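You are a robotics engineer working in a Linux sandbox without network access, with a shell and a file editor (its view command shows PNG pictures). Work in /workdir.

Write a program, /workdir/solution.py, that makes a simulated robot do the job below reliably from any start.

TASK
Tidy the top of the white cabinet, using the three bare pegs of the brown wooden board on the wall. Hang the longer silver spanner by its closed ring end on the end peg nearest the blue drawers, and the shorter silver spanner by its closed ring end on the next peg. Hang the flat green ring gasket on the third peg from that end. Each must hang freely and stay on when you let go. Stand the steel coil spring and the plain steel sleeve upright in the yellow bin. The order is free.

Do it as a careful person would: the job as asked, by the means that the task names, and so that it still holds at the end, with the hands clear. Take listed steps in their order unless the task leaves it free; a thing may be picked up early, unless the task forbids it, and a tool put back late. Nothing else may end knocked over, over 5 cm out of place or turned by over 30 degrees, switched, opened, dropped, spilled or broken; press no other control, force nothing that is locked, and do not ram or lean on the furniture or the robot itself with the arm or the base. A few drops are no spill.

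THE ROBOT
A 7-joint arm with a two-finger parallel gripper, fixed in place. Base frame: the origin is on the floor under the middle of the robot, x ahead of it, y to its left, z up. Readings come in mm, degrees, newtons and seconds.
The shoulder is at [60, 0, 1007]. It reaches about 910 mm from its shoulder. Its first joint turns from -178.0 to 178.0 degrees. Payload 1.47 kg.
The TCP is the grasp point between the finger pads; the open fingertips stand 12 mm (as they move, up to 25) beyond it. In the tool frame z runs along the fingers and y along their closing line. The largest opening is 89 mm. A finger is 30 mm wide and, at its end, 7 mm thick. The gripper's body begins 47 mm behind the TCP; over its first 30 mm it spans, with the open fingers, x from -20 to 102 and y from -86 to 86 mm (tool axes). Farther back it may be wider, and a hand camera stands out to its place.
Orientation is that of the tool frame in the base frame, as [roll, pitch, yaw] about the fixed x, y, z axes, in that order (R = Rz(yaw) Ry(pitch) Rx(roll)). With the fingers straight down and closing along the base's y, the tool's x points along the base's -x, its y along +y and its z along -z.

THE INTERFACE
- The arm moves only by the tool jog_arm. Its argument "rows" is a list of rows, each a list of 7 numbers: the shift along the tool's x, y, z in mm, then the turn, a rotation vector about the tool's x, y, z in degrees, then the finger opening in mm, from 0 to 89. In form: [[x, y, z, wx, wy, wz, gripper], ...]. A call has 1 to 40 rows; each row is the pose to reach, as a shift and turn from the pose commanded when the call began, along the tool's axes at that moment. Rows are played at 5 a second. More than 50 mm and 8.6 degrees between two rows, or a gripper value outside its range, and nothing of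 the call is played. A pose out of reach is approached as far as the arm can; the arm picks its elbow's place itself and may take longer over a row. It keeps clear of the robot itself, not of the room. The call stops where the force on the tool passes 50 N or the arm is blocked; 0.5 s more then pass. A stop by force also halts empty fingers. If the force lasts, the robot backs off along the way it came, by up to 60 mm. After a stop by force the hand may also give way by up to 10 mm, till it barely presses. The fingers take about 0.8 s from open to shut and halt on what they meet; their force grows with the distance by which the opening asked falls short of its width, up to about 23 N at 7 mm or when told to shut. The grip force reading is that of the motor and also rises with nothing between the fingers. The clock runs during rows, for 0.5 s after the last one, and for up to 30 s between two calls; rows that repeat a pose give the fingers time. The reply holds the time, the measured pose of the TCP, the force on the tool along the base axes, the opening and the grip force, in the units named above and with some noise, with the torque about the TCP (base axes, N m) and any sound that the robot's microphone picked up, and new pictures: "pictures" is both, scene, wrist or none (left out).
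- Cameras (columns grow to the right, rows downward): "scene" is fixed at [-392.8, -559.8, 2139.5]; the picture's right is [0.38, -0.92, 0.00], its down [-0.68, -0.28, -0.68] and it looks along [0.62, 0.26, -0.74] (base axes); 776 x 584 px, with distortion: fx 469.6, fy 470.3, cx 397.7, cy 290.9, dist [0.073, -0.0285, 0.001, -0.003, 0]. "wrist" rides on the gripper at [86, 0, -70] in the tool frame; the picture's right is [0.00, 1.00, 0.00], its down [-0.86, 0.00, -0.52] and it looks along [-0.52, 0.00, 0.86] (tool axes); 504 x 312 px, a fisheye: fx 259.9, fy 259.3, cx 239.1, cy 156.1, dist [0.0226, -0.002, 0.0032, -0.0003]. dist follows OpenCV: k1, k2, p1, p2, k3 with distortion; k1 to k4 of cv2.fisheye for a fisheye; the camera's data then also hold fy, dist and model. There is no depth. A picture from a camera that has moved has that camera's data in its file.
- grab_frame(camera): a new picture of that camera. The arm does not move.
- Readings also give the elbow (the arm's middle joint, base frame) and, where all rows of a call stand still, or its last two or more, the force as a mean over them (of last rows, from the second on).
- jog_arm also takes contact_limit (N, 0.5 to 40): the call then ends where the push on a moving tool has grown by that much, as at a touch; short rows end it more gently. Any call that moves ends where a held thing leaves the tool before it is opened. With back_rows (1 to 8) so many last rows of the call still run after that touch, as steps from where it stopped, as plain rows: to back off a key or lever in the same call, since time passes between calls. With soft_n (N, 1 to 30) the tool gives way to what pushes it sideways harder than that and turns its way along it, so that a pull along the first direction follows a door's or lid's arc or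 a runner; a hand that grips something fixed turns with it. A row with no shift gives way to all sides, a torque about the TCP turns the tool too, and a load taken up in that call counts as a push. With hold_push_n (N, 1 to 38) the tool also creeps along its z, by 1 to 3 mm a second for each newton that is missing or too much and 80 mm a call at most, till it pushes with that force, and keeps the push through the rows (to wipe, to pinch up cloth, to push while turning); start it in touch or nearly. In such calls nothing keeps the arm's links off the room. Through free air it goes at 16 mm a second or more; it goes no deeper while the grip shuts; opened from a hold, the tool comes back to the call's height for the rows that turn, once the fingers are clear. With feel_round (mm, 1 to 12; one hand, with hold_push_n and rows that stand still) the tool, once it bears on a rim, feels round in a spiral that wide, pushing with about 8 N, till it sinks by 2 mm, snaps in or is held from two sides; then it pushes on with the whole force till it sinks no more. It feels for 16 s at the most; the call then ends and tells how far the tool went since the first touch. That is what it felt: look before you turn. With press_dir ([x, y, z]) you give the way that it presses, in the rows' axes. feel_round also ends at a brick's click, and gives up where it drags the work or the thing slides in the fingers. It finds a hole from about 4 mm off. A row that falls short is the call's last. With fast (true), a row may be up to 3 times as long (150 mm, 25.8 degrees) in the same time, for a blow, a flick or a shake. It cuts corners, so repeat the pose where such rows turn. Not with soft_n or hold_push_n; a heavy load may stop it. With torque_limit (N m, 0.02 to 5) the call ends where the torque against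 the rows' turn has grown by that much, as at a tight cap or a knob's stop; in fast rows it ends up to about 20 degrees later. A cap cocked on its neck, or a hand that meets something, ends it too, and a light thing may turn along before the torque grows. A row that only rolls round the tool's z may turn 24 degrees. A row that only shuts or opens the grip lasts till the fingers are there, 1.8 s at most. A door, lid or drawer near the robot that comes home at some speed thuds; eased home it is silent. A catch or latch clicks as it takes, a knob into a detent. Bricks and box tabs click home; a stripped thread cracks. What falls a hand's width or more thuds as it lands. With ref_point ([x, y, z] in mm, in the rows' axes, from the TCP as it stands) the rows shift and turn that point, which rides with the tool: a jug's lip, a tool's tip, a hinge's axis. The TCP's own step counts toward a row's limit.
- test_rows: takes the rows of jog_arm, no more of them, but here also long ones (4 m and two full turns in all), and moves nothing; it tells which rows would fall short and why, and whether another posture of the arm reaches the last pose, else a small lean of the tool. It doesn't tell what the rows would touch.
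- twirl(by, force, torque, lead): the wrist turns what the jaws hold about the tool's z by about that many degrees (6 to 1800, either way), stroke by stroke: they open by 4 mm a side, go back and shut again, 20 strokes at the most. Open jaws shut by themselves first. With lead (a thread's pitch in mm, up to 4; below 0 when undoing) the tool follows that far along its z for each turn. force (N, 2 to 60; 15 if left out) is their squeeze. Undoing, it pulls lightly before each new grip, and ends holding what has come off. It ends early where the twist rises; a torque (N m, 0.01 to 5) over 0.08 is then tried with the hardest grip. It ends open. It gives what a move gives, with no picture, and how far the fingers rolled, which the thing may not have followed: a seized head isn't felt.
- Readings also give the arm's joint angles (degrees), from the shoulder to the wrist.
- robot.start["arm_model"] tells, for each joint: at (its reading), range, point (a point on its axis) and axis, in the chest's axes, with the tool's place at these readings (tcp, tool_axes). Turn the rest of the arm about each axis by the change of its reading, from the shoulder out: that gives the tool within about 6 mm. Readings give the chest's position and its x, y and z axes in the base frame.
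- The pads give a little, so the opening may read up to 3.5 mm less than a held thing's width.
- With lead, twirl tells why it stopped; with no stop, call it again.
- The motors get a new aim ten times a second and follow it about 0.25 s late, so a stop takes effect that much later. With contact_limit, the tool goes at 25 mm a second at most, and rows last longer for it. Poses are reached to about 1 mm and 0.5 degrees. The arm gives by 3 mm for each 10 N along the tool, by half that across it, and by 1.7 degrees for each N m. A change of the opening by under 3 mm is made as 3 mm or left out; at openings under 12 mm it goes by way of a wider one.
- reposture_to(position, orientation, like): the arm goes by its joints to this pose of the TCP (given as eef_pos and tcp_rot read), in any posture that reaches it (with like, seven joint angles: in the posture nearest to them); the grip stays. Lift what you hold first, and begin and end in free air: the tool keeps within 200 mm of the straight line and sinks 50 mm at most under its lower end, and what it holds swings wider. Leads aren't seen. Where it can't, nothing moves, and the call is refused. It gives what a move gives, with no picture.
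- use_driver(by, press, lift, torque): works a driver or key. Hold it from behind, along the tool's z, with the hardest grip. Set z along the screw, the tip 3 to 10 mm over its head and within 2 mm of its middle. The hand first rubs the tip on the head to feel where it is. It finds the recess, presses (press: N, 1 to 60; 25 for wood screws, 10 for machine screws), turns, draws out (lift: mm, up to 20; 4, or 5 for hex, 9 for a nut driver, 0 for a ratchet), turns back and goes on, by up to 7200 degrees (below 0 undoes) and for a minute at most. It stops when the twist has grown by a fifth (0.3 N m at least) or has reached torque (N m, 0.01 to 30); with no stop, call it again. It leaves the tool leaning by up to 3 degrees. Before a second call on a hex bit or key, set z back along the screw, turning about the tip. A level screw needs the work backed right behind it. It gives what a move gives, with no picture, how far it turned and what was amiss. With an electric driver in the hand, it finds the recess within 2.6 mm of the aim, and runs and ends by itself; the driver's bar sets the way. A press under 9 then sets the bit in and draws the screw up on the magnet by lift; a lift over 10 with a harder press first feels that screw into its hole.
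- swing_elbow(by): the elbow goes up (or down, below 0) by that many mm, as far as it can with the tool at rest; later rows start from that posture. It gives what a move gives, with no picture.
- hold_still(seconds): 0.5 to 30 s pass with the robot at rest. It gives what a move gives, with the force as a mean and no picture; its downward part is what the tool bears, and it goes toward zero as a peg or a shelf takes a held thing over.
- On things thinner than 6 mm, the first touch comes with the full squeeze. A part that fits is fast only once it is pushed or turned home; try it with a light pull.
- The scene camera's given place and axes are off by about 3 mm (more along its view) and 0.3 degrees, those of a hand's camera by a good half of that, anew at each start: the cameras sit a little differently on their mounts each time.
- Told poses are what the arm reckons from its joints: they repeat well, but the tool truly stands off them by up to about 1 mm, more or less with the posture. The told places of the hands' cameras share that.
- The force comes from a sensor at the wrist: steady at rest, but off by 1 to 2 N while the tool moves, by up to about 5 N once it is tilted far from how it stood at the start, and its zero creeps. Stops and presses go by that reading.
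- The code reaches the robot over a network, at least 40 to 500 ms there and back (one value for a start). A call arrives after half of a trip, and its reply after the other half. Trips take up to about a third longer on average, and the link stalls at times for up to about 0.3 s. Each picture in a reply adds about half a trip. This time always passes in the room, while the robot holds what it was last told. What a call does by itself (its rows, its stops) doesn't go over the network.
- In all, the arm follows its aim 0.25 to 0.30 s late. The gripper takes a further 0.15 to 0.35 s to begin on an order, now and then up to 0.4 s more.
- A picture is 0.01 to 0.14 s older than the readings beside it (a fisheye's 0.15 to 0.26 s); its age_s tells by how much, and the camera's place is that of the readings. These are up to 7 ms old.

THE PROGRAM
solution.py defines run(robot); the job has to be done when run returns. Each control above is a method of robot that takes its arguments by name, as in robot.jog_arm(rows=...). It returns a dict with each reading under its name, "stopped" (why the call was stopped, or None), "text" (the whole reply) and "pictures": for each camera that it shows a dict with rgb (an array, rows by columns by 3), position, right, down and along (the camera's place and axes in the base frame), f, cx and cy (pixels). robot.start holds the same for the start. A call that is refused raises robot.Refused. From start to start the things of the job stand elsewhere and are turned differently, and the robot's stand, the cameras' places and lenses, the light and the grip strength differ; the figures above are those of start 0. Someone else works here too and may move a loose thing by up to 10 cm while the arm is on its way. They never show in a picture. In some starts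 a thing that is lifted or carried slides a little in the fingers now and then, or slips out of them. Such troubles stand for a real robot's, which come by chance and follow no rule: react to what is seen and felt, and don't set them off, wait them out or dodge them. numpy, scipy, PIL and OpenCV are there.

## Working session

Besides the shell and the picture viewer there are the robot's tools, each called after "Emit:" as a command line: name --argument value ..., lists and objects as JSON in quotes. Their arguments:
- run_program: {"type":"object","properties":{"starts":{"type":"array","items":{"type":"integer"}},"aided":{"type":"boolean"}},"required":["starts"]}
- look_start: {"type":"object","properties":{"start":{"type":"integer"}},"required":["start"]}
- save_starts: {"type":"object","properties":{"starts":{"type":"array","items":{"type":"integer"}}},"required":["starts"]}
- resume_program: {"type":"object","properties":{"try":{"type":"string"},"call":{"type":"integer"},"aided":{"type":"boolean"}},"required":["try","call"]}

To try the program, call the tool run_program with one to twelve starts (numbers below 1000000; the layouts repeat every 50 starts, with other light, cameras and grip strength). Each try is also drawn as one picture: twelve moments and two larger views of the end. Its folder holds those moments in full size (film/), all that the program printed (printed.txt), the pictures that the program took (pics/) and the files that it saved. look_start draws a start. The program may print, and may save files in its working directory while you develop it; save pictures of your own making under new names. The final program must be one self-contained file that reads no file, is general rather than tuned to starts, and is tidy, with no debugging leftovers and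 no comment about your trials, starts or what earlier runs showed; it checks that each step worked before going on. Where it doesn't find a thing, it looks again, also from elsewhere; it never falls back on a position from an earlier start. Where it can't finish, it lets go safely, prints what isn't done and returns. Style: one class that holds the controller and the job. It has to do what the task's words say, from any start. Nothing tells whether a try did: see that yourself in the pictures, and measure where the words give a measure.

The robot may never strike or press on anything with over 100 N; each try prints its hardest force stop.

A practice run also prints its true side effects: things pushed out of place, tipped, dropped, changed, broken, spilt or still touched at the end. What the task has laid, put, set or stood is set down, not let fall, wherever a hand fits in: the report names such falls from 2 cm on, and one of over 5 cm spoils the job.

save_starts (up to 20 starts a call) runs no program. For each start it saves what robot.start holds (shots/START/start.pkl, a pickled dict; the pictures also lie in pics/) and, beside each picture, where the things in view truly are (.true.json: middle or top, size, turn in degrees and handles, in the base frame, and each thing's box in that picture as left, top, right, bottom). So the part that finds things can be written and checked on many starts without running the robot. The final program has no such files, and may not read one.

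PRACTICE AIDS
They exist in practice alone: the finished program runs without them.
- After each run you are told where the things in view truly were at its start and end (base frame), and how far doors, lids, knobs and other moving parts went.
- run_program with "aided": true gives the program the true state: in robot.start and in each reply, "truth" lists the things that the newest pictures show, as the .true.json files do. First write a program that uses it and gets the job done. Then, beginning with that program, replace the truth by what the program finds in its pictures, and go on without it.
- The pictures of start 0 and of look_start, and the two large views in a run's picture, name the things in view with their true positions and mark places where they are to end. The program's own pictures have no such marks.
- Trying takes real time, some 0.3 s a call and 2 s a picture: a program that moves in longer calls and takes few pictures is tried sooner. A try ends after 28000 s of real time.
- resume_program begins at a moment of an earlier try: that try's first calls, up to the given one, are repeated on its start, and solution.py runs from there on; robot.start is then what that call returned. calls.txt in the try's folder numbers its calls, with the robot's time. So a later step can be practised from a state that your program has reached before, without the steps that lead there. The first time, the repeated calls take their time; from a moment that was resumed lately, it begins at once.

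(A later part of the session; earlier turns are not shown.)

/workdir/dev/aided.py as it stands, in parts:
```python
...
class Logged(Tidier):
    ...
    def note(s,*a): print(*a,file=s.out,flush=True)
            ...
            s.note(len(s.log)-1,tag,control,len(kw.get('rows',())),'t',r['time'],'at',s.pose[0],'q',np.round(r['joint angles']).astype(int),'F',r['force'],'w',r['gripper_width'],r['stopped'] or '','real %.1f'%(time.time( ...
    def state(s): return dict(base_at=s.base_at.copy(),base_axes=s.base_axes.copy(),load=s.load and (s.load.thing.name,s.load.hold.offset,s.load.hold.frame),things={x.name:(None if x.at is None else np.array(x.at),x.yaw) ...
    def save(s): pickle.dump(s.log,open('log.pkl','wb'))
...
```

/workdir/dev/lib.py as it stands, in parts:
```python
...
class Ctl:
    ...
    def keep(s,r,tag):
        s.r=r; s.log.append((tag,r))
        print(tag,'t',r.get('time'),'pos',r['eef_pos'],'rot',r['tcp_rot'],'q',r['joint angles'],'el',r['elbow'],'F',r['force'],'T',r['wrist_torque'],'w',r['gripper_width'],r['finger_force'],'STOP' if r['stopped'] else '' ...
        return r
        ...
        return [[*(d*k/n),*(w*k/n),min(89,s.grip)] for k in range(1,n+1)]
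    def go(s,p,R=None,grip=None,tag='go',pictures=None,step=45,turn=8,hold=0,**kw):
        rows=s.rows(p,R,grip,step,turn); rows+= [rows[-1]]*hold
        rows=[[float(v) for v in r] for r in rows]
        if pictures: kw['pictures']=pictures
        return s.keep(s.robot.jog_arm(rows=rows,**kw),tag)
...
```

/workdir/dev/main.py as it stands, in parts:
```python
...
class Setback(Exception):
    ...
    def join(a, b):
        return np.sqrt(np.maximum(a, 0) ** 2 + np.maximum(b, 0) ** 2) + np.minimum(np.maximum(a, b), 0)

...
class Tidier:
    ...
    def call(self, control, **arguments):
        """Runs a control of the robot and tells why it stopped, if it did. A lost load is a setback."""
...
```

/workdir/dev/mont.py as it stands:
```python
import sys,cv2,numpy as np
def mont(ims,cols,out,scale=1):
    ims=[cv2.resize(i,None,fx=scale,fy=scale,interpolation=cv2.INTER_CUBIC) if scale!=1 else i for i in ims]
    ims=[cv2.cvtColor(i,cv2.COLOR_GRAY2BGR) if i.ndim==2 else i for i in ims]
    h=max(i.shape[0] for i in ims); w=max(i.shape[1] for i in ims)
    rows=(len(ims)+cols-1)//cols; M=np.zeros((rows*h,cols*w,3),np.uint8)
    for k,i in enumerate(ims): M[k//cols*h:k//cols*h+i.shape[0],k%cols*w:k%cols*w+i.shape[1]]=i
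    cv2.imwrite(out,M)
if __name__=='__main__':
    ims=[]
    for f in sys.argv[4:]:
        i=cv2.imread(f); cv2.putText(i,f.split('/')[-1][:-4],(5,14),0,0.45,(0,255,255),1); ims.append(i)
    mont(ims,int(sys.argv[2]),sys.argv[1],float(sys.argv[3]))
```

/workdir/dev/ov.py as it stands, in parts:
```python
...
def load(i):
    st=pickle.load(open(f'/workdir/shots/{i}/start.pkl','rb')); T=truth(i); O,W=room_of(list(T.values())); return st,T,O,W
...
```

Emit:
run_program --starts '[3]' --aided true

```text
start 3: the program crashed; ended at 7 s after 4 calls; force stops 0; side effects: none; picture: runs/011_start3/film.png
truly, at the start (base frame, mm): twenty-two millimeter ring spanner middle [543.0, -49.0, 903.0], turned 0.0 degrees; seal ring board sixth peg top [525.0, 544.0, 1404.0], turned -90.0 degrees; fourteen millimeter ring spanner middle [465.0, -184.0, 903.0], turned -174.0 degrees; seal ring board fifth peg top [395.0, 544.0, 1404.0], turned -90.0 degrees; ring gasket middle [504.0, -297.0, 901.0], turned 141.0 degrees; seal ring board fourth peg top [265.0, 544.0, 1404.0], turned -90.0 degrees; seal spring middle [748.0, -441.0, 925.0], turned 8.0 degrees; yellow parts bin middle [600.0, -486.0, 935.0], turned -96.0 degrees; sleeve for shrinking middle [765.0, -331.0, 935.0], turned -68.0 degrees; o-ring drawer bank number thirty-one drawer middle [733.0, 38.0, 1251.0], slid to 0.0 (shut 0.0, open 158.0); o-ring drawer bank number twenty-five drawer middle [733.0, 38.0, 1346.0], slid to 0.0 (shut 0.0, open 158.0); o-ring drawer bank number thirty-two drawer middle [733.0, -117.0, 1251.0], slid to 0.0 (shut 0.0, open 158.0); o-ring drawer bank number twenty-six drawer middle [733.0, -117.0, 1346.0], slid to 0.0 (shut 0.0, open 158.0)
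truly, at the end (base frame, mm): twenty-two millimeter ring spanner middle [543.0, -49.0, 903.0], turned 0.0 degrees; seal ring board sixth peg top [525.0, 544.0, 1404.0], turned -90.0 degrees; fourteen millimeter ring spanner middle [465.0, -184.0, 903.0], turned -174.0 degrees; seal ring board fifth peg top [395.0, 544.0, 1404.0], turned -90.0 degrees; ring gasket middle [504.0, -297.0, 901.0], turned 141.0 degrees; seal ring board fourth peg top [265.0, 544.0, 1404.0], turned -90.0 degrees; seal spring middle [748.0, -441.0, 925.0], turned 8.0 degrees; yellow parts bin middle [600.0, -486.0, 935.0], turned -96.0 degrees; sleeve for shrinking middle [765.0, -331.0, 935.0], turned -68.0 degrees; o-ring middle [135.0, 545.0, 1379.0], turned -180.0 degrees; o-ring middle [135.0, 561.0, 1379.0], turned 180.0 degrees; o-ring drawer bank number nineteen drawer middle [733.0, 38.0, 1441.0], slid to 0.0 (shut 0.0, open 158.0); o-ring drawer bank number twenty-five drawer middle [733.0, 38.0, 1346.0], slid to 0.0 (shut 0.0, open 158.0); o-ring drawer bank number thirteen drawer middle [733.0, 38.0, 1536.0], slid to 0.0 (shut 0.0, open 158.0)
truly, parts that move: o-ring drawer bank number thirty-one drawer slides from 0 (shut) to 158 (open) mm: 0 at the start, 0 to 0 on the way, 0 at the end; o-ring drawer bank number twenty-five drawer slides from 0 (shut) to 158 (open) mm: 0 at the start, 0 to 0 on the way, 0 at the end; o-ring drawer bank number thirty-two drawer slides from 0 (shut) to 158 (open) mm: 0 at the start, 0 to 0 on the way, 0 at the end; o-ring drawer bank number twenty-six drawer slides from 0 (shut) to 158 (open) mm: 0 at the start, 0 to 0 on the way, 0 at the end; o-ring drawer bank number nineteen drawer slides from 0 (shut) to 158 (open) mm: 0 at the start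, 0 to 0 on the way, 0 at the end; o-ring drawer bank number thirteen drawer slides from 0 (shut) to 158 (open) mm: 0 at the start, 0 to 0 on the way, 0 at the end
Traceback (most recent call last):
  File "/workdir/dev/aided.py", line 67, in run
    try: s.work()
         ~~~~~~^^
  File "/workdir/dev/aided.py", line 51, in work
    if s.face(np.array([-130,-40,1370.]),300,[(az,t) for t in (100,105,82)]): s.picture('wrist')
                                                                              ~~~~~~~~~^^^^^^^^^
  File "/workdir/dev/aided.py", line 24, in picture
    s.call('grab_frame',camera=cam); s.truth={t['name']:t for t in s.reading['truth']}
    ~~~~~~^^^^^^^^^^^^^^^^^^^^^^^^^
  File "/workdir/dev/aided.py", line 19, in call
    s.note(len(s.log)-1,tag,control,len(kw.get('rows',())),'t',r['time'],'at',s.pose[0],'q',np.round(r['joint angles']).astype(int),'F',r['force'],'w',r['gripper_width'],r['stopped'] or '','real %.1f'%(time.time()-t0))
                                                               ~^^^^^^^^
KeyError: 'time'

During handling of the above exception, another exception occurred:

Traceback (most recent call last):
  File "/workdir/dev/aided.py", line 68, in run
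    finally: s.save(); print('real %.0fs robot %.0fs calls %d'%(time.time()-t0,s.reading['time'],len(s.log)))
                                                                               ~~~~~~~~~^^^^^^^^
KeyError: 'time'
```

```bash
cd /workdir && python - <<'E'
import pickle
L=pickle.load(open('runs/011_start3/log.pkl','rb'))
r=L[-1][1]; print({k:(v if k not in('pictures','truth') else '...') for k,v in r.items()}); print({k:v for k,v in r['pictures']['wrist'].items() if k!='rgb'})
p='dev/aided.py'; s=open(p).read()
s=s.replace('''        s.call('grab_frame',camera=cam); s.truth={t['name']:t for t in s.reading['truth']}''','''        r=s.robot.grab_frame(camera=cam); s.truth={t['name']:t for t in r['truth']}; s.keep(r)''')
s=s.replace('''    def state(s):''','''    def keep(s,r):
        tag='>'.join(f.name for f in traceback.extract_stack()[:-1] if f.filename.endswith(('main.py','aided.py')) and f.name not in('run','work','do','call'))
        s.log.append((tag,{**s.reading,**r},s.state())); s.note(len(s.log)-1,tag,list(r['pictures']))
    def state(s):''')
open(p,'w').write(s)
E
cat runs/011_start3/calls.log
```

```text
{'stopped': None, 'text': 'taken', 'taken': '', 'truth': '...', 'pictures': '...'}
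{'position': array([ 467.4,  273.2, 1477.4]), 'right': array([ 0.9665,  0.2567, -0.0032]), 'down': array([ 0.0896, -0.3492, -0.9328]), 'along': array([-0.2405,  0.9012, -0.3605]), 'f': 259.9, 'cx': 239.1, 'cy': 156.1, 'fy': 259.3, 'dist': array([ 0.0226, -0.002 ,  0.0032, -0.0003]), 'model': 'fisheye', 'age_s': 0.178}
1 face>travel><genexpr>>sweep>sweep reposture_to 0 t 2.4 at [-270.4 -312.3 1290.3] q [  46  -23  -15   96   37  105 -115] F [-0.6, 0.6, 0.3] w 88.8  real 3.8
2 face>travel><genexpr>>sweep>sweep>sweep reposture_to 0 t 4.2 at [-212.3 -228.9 1344.5] q [  30  -12   -8   95   69   98 -104] F [-0.9, 1.3, 0.3] w 88.8  real 3.0
3 face>travel><genexpr>>sweep>sweep>sweep reposture_to 0 t 5.9 at [ -78.9 -229.7 1405.6] q [ 18  -2  -4  94  99  90 -92] F [-2.5, 1.8, 0.1] w 88.8  real 2.5
```

Emit:
run_program --starts '[3]' --aided true

```text
start 3: the program ran to its end; ended at 296 s after 146 calls; force stops 0; side effects: none; picture: runs/012_start3/film.png
truly, at the start (base frame, mm): twenty-two millimeter ring spanner middle [543.0, -49.0, 903.0], turned 0.0 degrees; seal ring board sixth peg top [525.0, 544.0, 1404.0], turned -90.0 degrees; fourteen millimeter ring spanner middle [465.0, -184.0, 903.0], turned -174.0 degrees; seal ring board fifth peg top [395.0, 544.0, 1404.0], turned -90.0 degrees; ring gasket middle [504.0, -297.0, 901.0], turned 141.0 degrees; seal ring board fourth peg top [265.0, 544.0, 1404.0], turned -90.0 degrees; seal spring middle [748.0, -441.0, 925.0], turned 8.0 degrees; yellow parts bin middle [600.0, -486.0, 935.0], turned -96.0 degrees; sleeve for shrinking middle [765.0, -331.0, 935.0], turned -68.0 degrees; o-ring drawer bank number thirty-one drawer middle [733.0, 38.0, 1251.0], slid to 0.0 (shut 0.0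, open 158.0); o-ring drawer bank number twenty-five drawer middle [733.0, 38.0, 1346.0], slid to 0.0 (shut 0.0, open 158.0); o-ring drawer bank number thirty-two drawer middle [733.0, -117.0, 1251.0], slid to 0.0 (shut 0.0, open 158.0); o-ring drawer bank number twenty-six drawer middle [733.0, -117.0, 1346.0], slid to 0.0 (shut 0.0, open 158.0)
truly, at the end (base frame, mm): twenty-two millimeter ring spanner middle [525.0, 547.0, 1267.0], turned -117.0 degrees; seal ring board sixth peg top [525.0, 544.0, 1404.0], turned -90.0 degrees; fourteen millimeter ring spanner middle [395.0, 547.0, 1311.0], turned 71.0 degrees; seal ring board fifth peg top [395.0, 544.0, 1404.0], turned -90.0 degrees; ring gasket middle [266.0, 549.0, 1374.0], turned 180.0 degrees; seal ring board fourth peg top [265.0, 544.0, 1404.0], turned -90.0 degrees; seal spring middle [567.0, -482.0, 929.0], turned -88.0 degrees; yellow parts bin middle [600.0, -486.0, 935.0], turned -96.0 degrees; sleeve for shrinking middle [654.0, -492.0, 939.0], turned -62.0 degrees; stubby screwdriver middle [420.0, -579.0, 916.0], turned -90.0 degrees; o-ring drawer bank number thirty-four drawer middle [733.0, -427.0, 1251.0], slid to 0.0 (shut 0.0, open 158.0); seal parts cabinet carbon rings drawer middle [519.0, -350.0, 794.0], slid to 0.0 (shut 0.0, open 396.0); o-ring drawer bank number thirty-five drawer middle [733.0, -582.0, 1251.0], slid to 0.0 (shut 0.0, open 158.0); o-ring drawer bank number thirty-three drawer middle [733.0, -272.0, 1251.0], slid to 0.0 (shut 0.0, open 158.0); packing foam middle [780.0, -620.0, 913.0]; o-ring drawer bank number twenty-eight drawer middle [733.0, -427.0, 1346.0], slid to 0.0 (shut 0.0, open 158.0)
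truly, parts that move: o-ring drawer bank number thirty-one drawer slides from 0 (shut) to 158 (open) mm: 0 at the start, 0 to 0 on the way, 0 at the end; o-ring drawer bank number twenty-five drawer slides from 0 (shut) to 158 (open) mm: 0 at the start, 0 to 0 on the way, 0 at the end; o-ring drawer bank number thirty-two drawer slides from 0 (shut) to 158 (open) mm: 0 at the start, 0 to 0 on the way, 0 at the end; o-ring drawer bank number twenty-six drawer slides from 0 (shut) to 158 (open) mm: 0 at the start, 0 to 0 on the way, 0 at the end; o-ring drawer bank number nineteen drawer slides from 0 (shut) to 158 (open) mm: 0 at the start, 0 to 0 on the way, 0 at the end; o-ring drawer bank number thirteen drawer slides from 0 (shut) to 158 (open) mm: 0 at the start, 0 to 0 on the way, 0 at the end; o-ring drawer bank number twenty drawer slides from 0 (shut) to 158 (open) mm: 0 at the start, 0 to 0 on the way, 0 at the end; o-ring drawer bank number thirty-three drawer slides from 0 (shut) to 158 (open) mm: 0 at the start, 0 to 0 on the way, 0 at the end
  !! posture off [ 14.  -2.   1.  94. 100.  90. -92.] [-118.    2.  134.   94.   98.   89.  -92.]
  !! posture off [ 14.  -2.   1.  94. 100.  90. -92.] [  5.  -2.  10.  94. 100.  91. -92.]
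longer spanner tilt 0 cost 0 merit 36  plan 0s call 18
  in hand long [-47.2   0.4  22.1] expected [-47.3   0.   20.5] tilt 70 tool tilt 69.8
shorter spanner tilt 0 cost 0 merit 40  plan 0s call 48
  in hand short [-17.7   0.4  22.2] expected [-15.7   0.   21.6] tilt 66 tool tilt 66.0
ring gasket tilt 0 cost 0 merit 39  plan 0s call 79
  !! posture off [  1.  -0. -14. 112.  23.  73. -40.] [  8.  -0. -21. 112.  23.  73. -40.]
  in hand gasket [-0.5 38.8 24.7] expected [ 0.  41.  21.9] tilt 70 tool tilt 70.2
sleeve tilt 40 cost 8 merit 31  plan 1s call 112
coil spring tilt 45 cost 13 merit 13  plan 1s call 130
real 489s robot 294s calls 147
```

View /workdir/runs/012_start3/film.png

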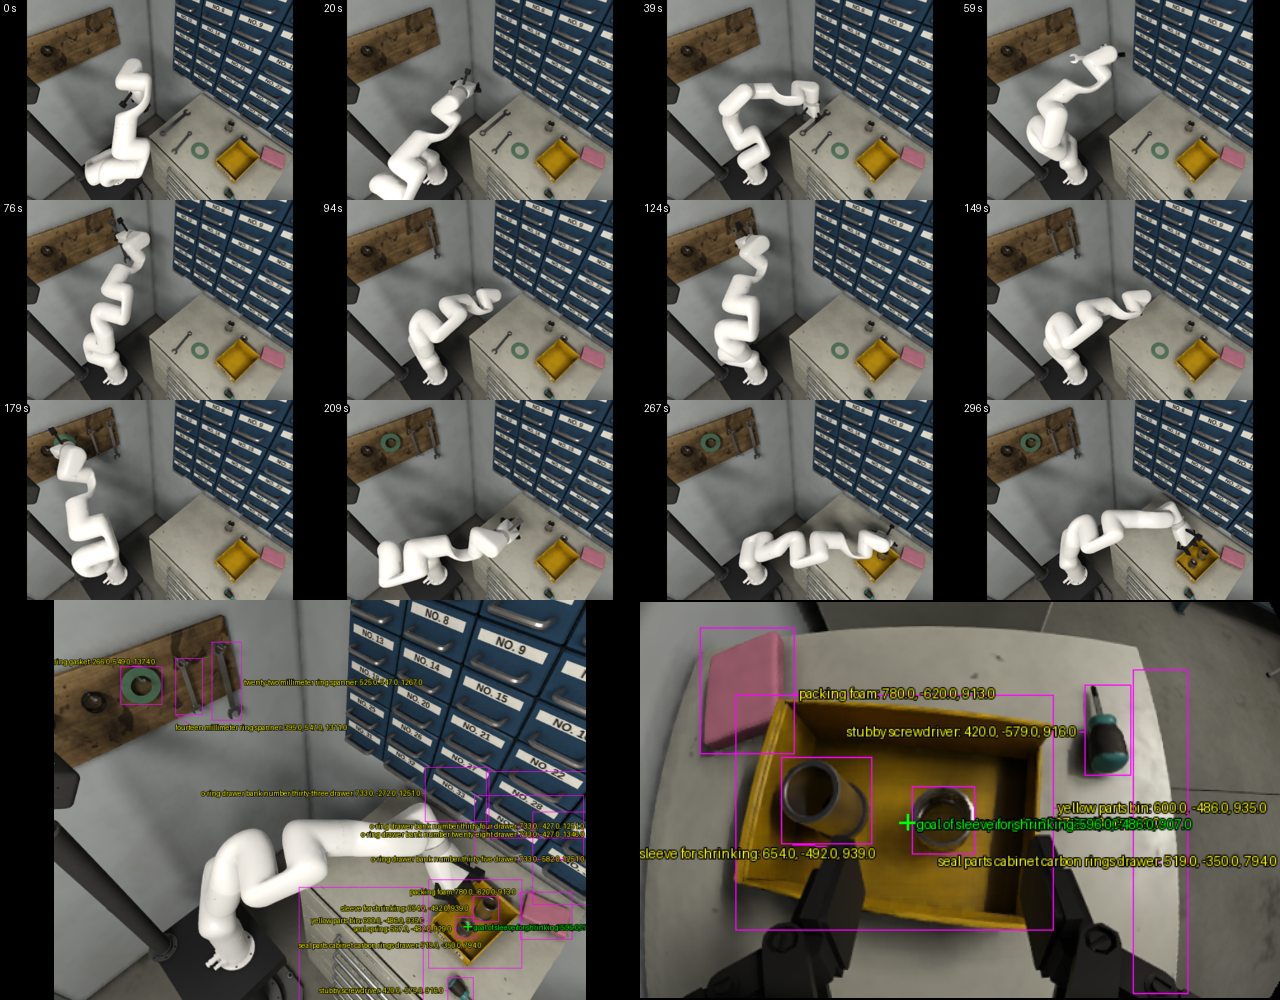

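```bash
cd /workdir && sed -e 's/travel><genexpr>>//; s/\(sweep>\)*sweep//' runs/012_start3/calls.log | cut -c1-190 | sed -n '17,48p;79,147p'
```

```text
17 picture ['scene']
18 take> reposture_to 0 t 35.7 at [  16.2 -786.4 1221. ] q [-77 -23  34 112  58  60  24] F [-1.6, -0.1, -0.9] w 88.8  real 3.9
19 take> reposture_to 0 t 39.1 at [ -29.3 -632.9 1023.8] q [-102  -49   68  113   44   90  138] F [0.1, 0.0, 0.0] w 88.8  real 3.1
20 take>grip jog_arm 4 t 41.7 at [ -29.2 -632.8 1024. ] q [-102  -49   68  112   44   90  138] F [0.0, 0.2, 0.0] w 39.2  real 2.9
21 take>see_again>picture ['wrist']
22 take>go_in>jog jog_arm 4 t 47.0 at [ -29.9 -633.2  934.2] q [-102  -51   77  123   50   79  135] F [0.0, 0.4, 0.0] w 39.2  real 5.4
23 take>see_again>picture ['wrist']
24 take>jog jog_arm 1 t 48.8 at [ -29.2 -632.7  931.6] q [-101  -51   77  123   51   78  135] F [0.1, 0.3, -0.5] w 39.2  real 1.4
25 take>jog jog_arm 6 t 50.7 at [ -28.5 -632.9  924.8] q [-102  -51   79  124   51   77  135] F [-0.1, 0.2, 0.6] w 39.2 stopped in row 5: the force on the tool changed by as much as was aske
26 take>grip jog_arm 8 t 54.1 at [ -28.2 -632.9  925.7] q [-102  -51   78  124   51   77  135] F [2.1, 0.6, 5.6] w 22.4  real 5.0
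27 take>back_out>jog jog_arm 6 t 56.3 at [ -29.7 -632.1 1020.4] q [-101  -47   70  113   43   89  139] F [-0.1, 0.2, -3.0] w 22.4  real 3.8
28 hang> reposture_to 0 t 59.5 at [ -10.  -380.2 1341.5] q [-32 -16  30  89  53  79  34] F [-1.4, 0.8, -3.7] w 22.4  real 5.8
29 hang> reposture_to 0 t 62.8 at [  -0.7 -145.5 1367. ] q [ 29  14  -3  65  65  70 -69] F [-2.5, 1.6, -3.4] w 22.4  real 5.9
30 hang>jog jog_arm 2 t 64.3 at [ -45.1 -156.8 1366.7] q [ 30   3  -2  77  64  68 -71] F [-1.6, 1.3, -3.0] w 22.4  real 2.3
31 hang>picture ['wrist']
32 hang>jog jog_arm 3 t 67.2 at [  44.9 -156.  1368.8] q [ 24  26  -3  48  65  76 -66] F [-1.7, 1.3, -3.0] w 22.4  real 5.3
33 hang>picture ['wrist']
34 hang>jog jog_arm 2 t 70.0 at [   0.9 -146.5 1366.9] q [ 28  14  -2  64  64  71 -68] F [-1.8, 1.2, -2.8] w 22.4  real 3.4
35 hang>see_ring>picture ['wrist']
36 hang>settle>jog jog_arm 1 t 71.8 at [   0.2 -145.3 1366.9] q [ 28  14  -2  64  64  70 -69] F [-1.7, 1.2, -3.0] w 22.4  real 2.0
37 hang>settle>jog jog_arm 1 t 73.2 at [   0.  -146.6 1367.8] q [ 28  14  -2  64  64  70 -69] F [-1.6, 1.4, -3.4] w 22.4  real 2.5
38 hang>settle>jog jog_arm 1 t 74.4 at [  -0.4 -146.3 1367.5] q [ 28  14  -2  64  64  71 -68] F [-1.8, 1.0, -2.9] w 22.4  real 1.9
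39 hang>settle>jog jog_arm 2 t 75.7 at [   0.2 -135.  1356.7] q [ 29  14  -2  66  64  68 -70] F [-1.5, 1.3, -3.1] w 22.4  real 2.1
40 hang>settle>jog jog_arm 1 t 76.9 at [  -0.2 -135.6 1356.8] q [ 29  14  -2  66  64  69 -70] F [-1.6, 1.3, -3.3] w 22.4  real 2.7
41 hang>picture ['wrist']
42 hang>jog jog_arm 23 t 83.1 at [   0.3  -64.2 1324.4] q [ 31  16   6  76  86  54 -90] F [-2.1, 1.7, -3.0] w 22.4  real 8.4
43 hang>picture ['wrist']
44 hang>shift>jog jog_arm 8 t 86.2 at [   0.5  -63.3 1315.3] q [ 30  16   6  78  87  53 -92] F [-2.3, 1.7, -2.3] w 22.4 stopped in row 8: the force on the tool changed by as much as was aske
45 hang>grip jog_arm 4 t 88.6 at [   0.6  -63.3 1315.2] q [ 31  16   6  78  87  53 -92] F [-2.1, 1.6, -0.3] w 38.8  real 3.1
46 hang>shift>jog jog_arm 6 t 90.7 at [   0.5 -173.3 1314.6] q [ 21   4   2  92  89  66 -95] F [-1.8, 1.7, -0.1] w 38.8  real 2.3
47 hang>picture ['wrist']
48 take> reposture_to 0 t 93.8 at [ -28.6 -453.2  978.1] q [ -5   4   4 116  39  78 -55] F [-0.4, 1.0, 0.1] w 38.8  real 2.7
79 take> reposture_to 0 t 148.5 at [   2.8 -602.8 1010.1] q [  8   0 -21 112  23  73 -40] F [-0.3, 0.3, -0.1] w 30.4  real 3.4
80 take> reposture_to 0 t 151.2 at [ -21.2 -838.8 1022.7] q [-25   6  -5 100   1  74 -30] F [0.0, -0.2, -0.1] w 30.4  real 3.0
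81 take>grip jog_arm 4 t 154.2 at [ -21.2 -840.3 1023.9] q [-25   7  -5 100   1  74 -30] F [0.2, -0.1, -0.2] w 43.6  real 2.7
82 take>see_again>picture ['wrist']
83 take>go_in>jog jog_arm 4 t 159.5 at [ -20.7 -839.6  933. ] q [-25  10  -6 110   1  60 -31] F [0.2, 0.1, 0.0] w 43.6  real 7.4
84 take>see_again>picture ['wrist']
85 take>jog jog_arm 1 t 161.2 at [ -20.8 -839.7  931.1] q [-25  10  -6 111   1  59 -31] F [0.3, 0.3, 0.0] w 43.6  real 1.3
86 take>jog jog_arm 6 t 163.3 at [ -20.9 -840.3  924.1] q [-25  10  -6 111   1  58 -31] F [0.0, 0.1, 0.6] w 43.6 stopped in row 6: the force on the tool changed by as much as was asked; the 
87 take>grip jog_arm 8 t 166.4 at [ -20.2 -840.9  925.4] q [-25  10  -6 111   1  58 -31] F [1.4, -1.5, 5.5] w 27.6  real 5.1
88 take>back_out>jog jog_arm 6 t 168.6 at [ -22.  -839.7 1020.4] q [-24   7  -6 100   0  74 -30] F [0.0, 0.1, -0.7] w 27.6  real 4.7
89 hang> reposture_to 0 t 170.9 at [   8.9 -518.7 1083.4] q [  3  -4  -5 106  21  76 -44] F [-0.3, 0.3, -0.8] w 27.6  real 4.5
90 hang> reposture_to 0 t 172.3 at [ -76.  -296.7 1234.8] q [ 19 -20   4 109  36  64 -44] F [-1.2, 0.6, -0.6] w 27.6  real 2.9
91 hang> reposture_to 0 t 174.9 at [-217.9 -199.3 1458.4] q [ 48 -29   0 100  37  43 -42] F [-2.2, 0.9, -0.8] w 27.6  real 4.0
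92 hang> reposture_to 0 t 176.4 at [-301.2 -120.3 1423.5] q [ 59 -24   2 100  41  44 -42] F [-1.5, 0.9, -0.5] w 27.6  real 2.9
93 hang>jog jog_arm 2 t 178.6 at [-345.3 -133.1 1427.4] q [ 58 -29   6 103  39  44 -37] F [-1.3, 1.2, -0.5] w 27.6  real 3.8
94 hang>picture ['wrist']
95 hang>jog jog_arm 3 t 180.7 at [-256.8 -131.6 1425. ] q [ 60 -22  -4  97  44  48 -47] F [-1.7, 0.8, -0.7] w 27.6  real 3.0
96 hang>picture ['wrist']
97 hang>jog jog_arm 2 t 182.6 at [-299.8 -122.  1425.8] q [ 59 -24   2 100  41  45 -42] F [-1.4, 1.2, -0.7] w 27.6  real 2.9
98 hang>see_ring>picture ['wrist']
99 hang>settle>jog jog_arm 1 t 184.4 at [-301.3 -120.  1424.9] q [ 59 -24   2  99  41  45 -42] F [-1.5, 1.1, -0.4] w 27.6  real 2.2
100 hang>settle>jog jog_arm 1 t 185.6 at [-301.6 -121.7 1425. ] q [ 59 -24   2 100  42  45 -42] F [-1.6, 1.0, -0.4] w 27.6  real 2.2
101 hang>settle>jog jog_arm 1 t 186.7 at [-301.6 -121.7 1426. ] q [ 59 -24   2 100  41  45 -42] F [-1.6, 1.4, -0.5] w 27.6  real 2.2
102 hang>settle>jog jog_arm 2 t 188.1 at [-300.5 -110.4 1414.5] q [ 59 -23   2 101  42  43 -43] F [-1.4, 1.2, -0.3] w 27.6  real 3.0
103 hang>settle>jog jog_arm 1 t 189.2 at [-300.4 -110.7 1414.3] q [ 59 -23   2 101  42  43 -43] F [-1.4, 1.1, -0.5] w 27.6  real 3.0
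104 hang>settle>jog jog_arm 1 t 190.4 at [-301.  -111.7 1415.3] q [ 59 -24   2 101  42  43 -43] F [-1.6, 1.1, -0.6] w 27.6  real 2.3
105 hang>picture ['wrist']
106 hang>jog jog_arm 17 t 195.3 at [-301.1  -60.2 1386.7] q [ 74 -20  -2 109  76  18 -78] F [-1.8, 1.6, -0.1] w 27.6  real 9.2
107 hang>picture ['wrist']
108 hang>shift>jog jog_arm 9 t 198.5 at [-300.8  -60.6 1375.9] q [ 75 -20  -2 110  79  18 -81] F [-1.7, 1.4, 0.4] w 27.6 stopped in row 8: the force on the tool changed by as much as was ask
109 hang>grip jog_arm 4 t 200.6 at [-300.9  -60.6 1375.9] q [ 75 -20  -2 110  79  18 -81] F [-2.0, 1.5, -0.1] w 43.6  real 3.7
110 hang>shift>jog jog_arm 6 t 202.8 at [-301.7 -170.2 1375.3] q [ 69 -40  -4 126  71  25 -74] F [-2.2, 1.3, 0.0] w 43.6  real 2.9
111 hang>picture ['wrist']
112 take> reposture_to 0 t 206.7 at [ -15.9 -431.5 1270.6] q [ 34 -36 -20 130  60  31 -66] F [-2.1, 0.6, -0.6] w 43.6  real 4.4
113 take> reposture_to 0 t 209.4 at [ -42.  -812.8 1148.3] q [  0 -32 -35 134  49  36 -58] F [-1.8, -0.2, -1.0] w 43.6  real 4.0
114 take> reposture_to 0 t 211.1 at [  59.3 -864.7 1070.9] q [-21  -2  -8 119  21  26 -30] F [-0.9, -0.5, -0.8] w 43.6  real 2.9
115 take>grip jog_arm 4 t 214.3 at [  59.1 -866.1 1069.8] q [-21  -2  -8 119  21  26 -30] F [-1.1, -0.4, -0.7] w 59.6  real 4.0
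116 take>see_again>picture ['wrist']
117 take>go_in>jog jog_arm 12 t 225.1 at [ 232.4 -912.4  980.6] q [-23  37  -4  80  22  25 -27] F [-1.0, 0.0, -1.0] w 59.6  real 13.9
118 take>see_again>picture ['wrist']
119 take>jog jog_arm 1 t 227.0 at [ 232.2 -912.6  970.5] q [-23  37  -4  81  22  24 -27] F [-0.5, -0.4, -0.6] w 59.6  real 2.2
120 take>grip jog_arm 4 t 229.8 at [ 232.1 -912.7  970.8] q [-23  37  -4  81  22  24 -27] F [-0.6, -0.6, -0.5] w 43.6  real 4.4
121 take>back_out>jog jog_arm 15 t 233.8 at [  59.1 -867.1 1068.4] q [-25  -2  -5 119  21  26 -31] F [-0.8, -0.4, -4.8] w 43.6  real 8.5
122 stand_in_bin> reposture_to 0 t 235.7 at [  56.4 -857.8 1052. ] q [-28   3  -8 111  44  46 -50] F [-1.0, -0.3, -4.4] w 43.6  real 3.5
123 stand_in_bin> reposture_to 0 t 237.4 at [   62.2 -1064.1  1072.9] q [-45  25  -4  81  35  47 -56] F [-0.5, -0.2, -4.5] w 43.6  real 4.2
124 stand_in_bin>see_again>picture ['wrist']
125 stand_in_bin>set_down>go_in>jog jog_arm 9 t 244.1 at [  120.9 -1074.7   982.8] q [-43  38  -1  74  37  38 -58] F [-1.0, -0.2, -4.1] w 43.6  real 13.0
126 stand_in_bin>set_down>jog jog_arm 9 t 246.3 at [  120.9 -1074.6   975. ] q [-43  39  -1  75  38  38 -58] F [-0.5, -0.6, -2.4] w 43.6 stopped in row 6: the force on the tool changed by as
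127 stand_in_bin>set_down>grip jog_arm 4 t 248.5 at [  120.9 -1074.6   974.9] q [-43  39  -1  75  38  38 -58] F [-0.8, -0.2, -0.8] w 60.0  real 3.6
128 stand_in_bin>set_down>back_out>jog jog_arm 10 t 251.5 at [   62.4 -1064.3  1073.2] q [-45  25  -4  80  34  47 -56] F [-0.8, -0.5, -1.1] w 60.0  real 3.8
129 stand_in_bin>see_again>picture ['wrist']
130 take> reposture_to 0 t 254.2 at [   74.6 -1044.   1057.1] q [-52  28   3  78  44  55 -77] F [-1.4, -0.5, -1.0] w 60.0  real 3.1
131 take>grip jog_arm 4 t 256.0 at [   74.8 -1043.7  1057. ] q [-52  28   3  78  44  55 -77] F [-1.3, -0.1, -0.9] w 62.8  real 2.4
132 take>see_again>picture ['wrist']
133 take>go_in>jog jog_arm 10 t 266.6 at [  218.1 -1025.5   967.9] q [-42  56   4  48  38  49 -66] F [-1.3, 0.0, -0.8] w 63.2  real 14.9
134 take>see_again>picture ['wrist']
135 take>jog jog_arm 1 t 268.5 at [  218.3 -1025.7   958.4] q [-42  57   5  48  38  49 -67] F [-1.2, -0.1, -1.3] w 62.8  real 2.4
136 take>grip jog_arm 4 t 270.9 at [  218.3 -1025.7   958.4] q [-42  57   5  48  38  49 -67] F [-1.3, -0.1, -0.8] w 44.0  real 4.7
137 take>back_out>jog jog_arm 15 t 274.9 at [   75.6 -1042.7  1056.6] q [-53  28   5  78  43  54 -77] F [-1.3, -0.3, -1.4] w 44.0  real 8.3
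138 stand_in_bin> reposture_to 0 t 277.9 at [  -32.7 -1132.3  1090.4] q [-58  24   8  75  -4  54  15] F [-0.1, -0.4, -1.3] w 44.0  real 6.8
139 stand_in_bin> reposture_to 0 t 280.4 at [   40.2 -1013.5  1060.6] q [-34  19   4  90 -50  55  83] F [-0.3, -0.5, -1.0] w 44.0  real 5.5
140 stand_in_bin>see_again>picture ['wrist']
141 stand_in_bin>set_down>go_in>jog jog_arm 7 t 286.8 at [   40.6 -1061.4   969.8] q [-38  28   4  90 -56  46  88] F [-0.2, -0.4, -0.6] w 44.0  real 14.5
142 stand_in_bin>set_down>jog jog_arm 9 t 289.1 at [   41.3 -1061.2   962.4] q [-38  29   3  91 -56  45  89] F [-0.3, -0.4, 0.8] w 44.0 stopped in row 6: the force on the tool changed by as 
143 stand_in_bin>set_down>grip jog_arm 4 t 291.4 at [   41.3 -1061.2   962.3] q [-38  29   3  91 -56  45  89] F [-0.2, -0.1, 0.2] w 61.6  real 4.0
144 stand_in_bin>set_down>back_out>jog jog_arm 9 t 294.2 at [   40.  -1014.   1060.7] q [-35  19   5  90 -50  55  83] F [0.1, -0.4, 0.0] w 61.6  real 3.9
145 stand_in_bin>see_again>picture ['wrist']
146 picture ['scene']
```

```bash
cd /workdir && cat > dev/showlog.py <<'E'
import sys,pickle,cv2; sys.path.insert(0,'/workdir/dev')
from mont import mont
import glob
def L(run): return pickle.load(open(glob.glob(f'/workdir/runs/{int(run):03d}_*')[0]+'/log.pkl','rb'))
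if __name__=='__main__':
    log=L(sys.argv[1]); lo,hi=int(sys.argv[2]),int(sys.argv[3]); pat=sys.argv[4] if len(sys.argv)>4 else ''
    ims=[]
    for k,(tag,r,st) in enumerate(log):
        if lo<=k<=hi and 'wrist' in r.get('pictures',{}) and pat in tag:
            im=r['pictures']['wrist']['rgb'][...,::-1].copy(); cv2.putText(im,f'{k} {tag[:30]}',(5,305),0,0.45,(0,255,255),1); ims.append(im)
    mont(ims,3 if len(ims)<13 else 4,'/tmp/m.png',1)
E
python dev/showlog.py 12 1 47
```

```text
(no output)
```

View /tmp/m.png

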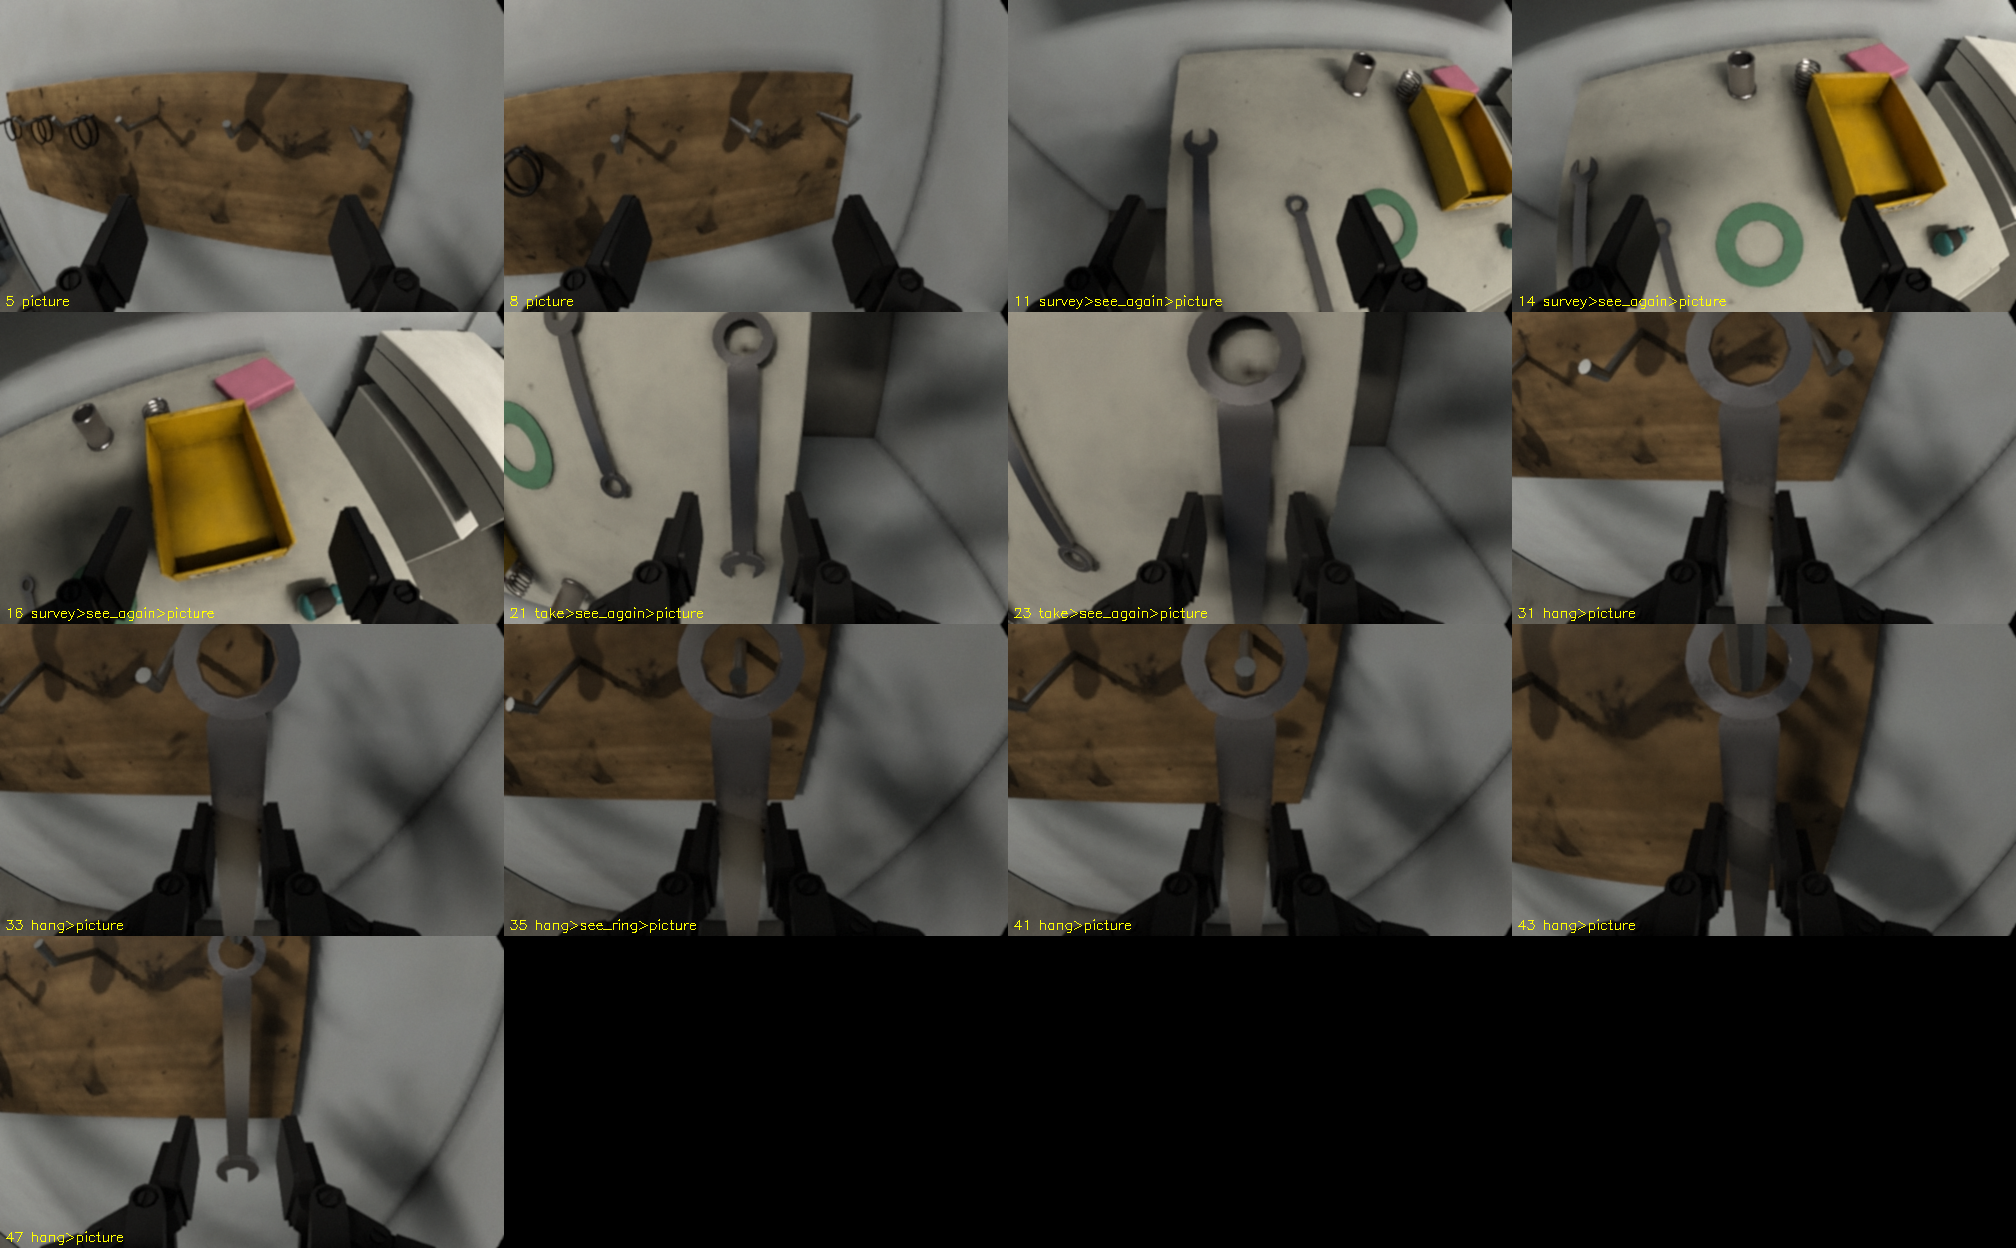

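```bash
cd /workdir && python dev/showlog.py 12 60 147
```

```text
(no output)
```

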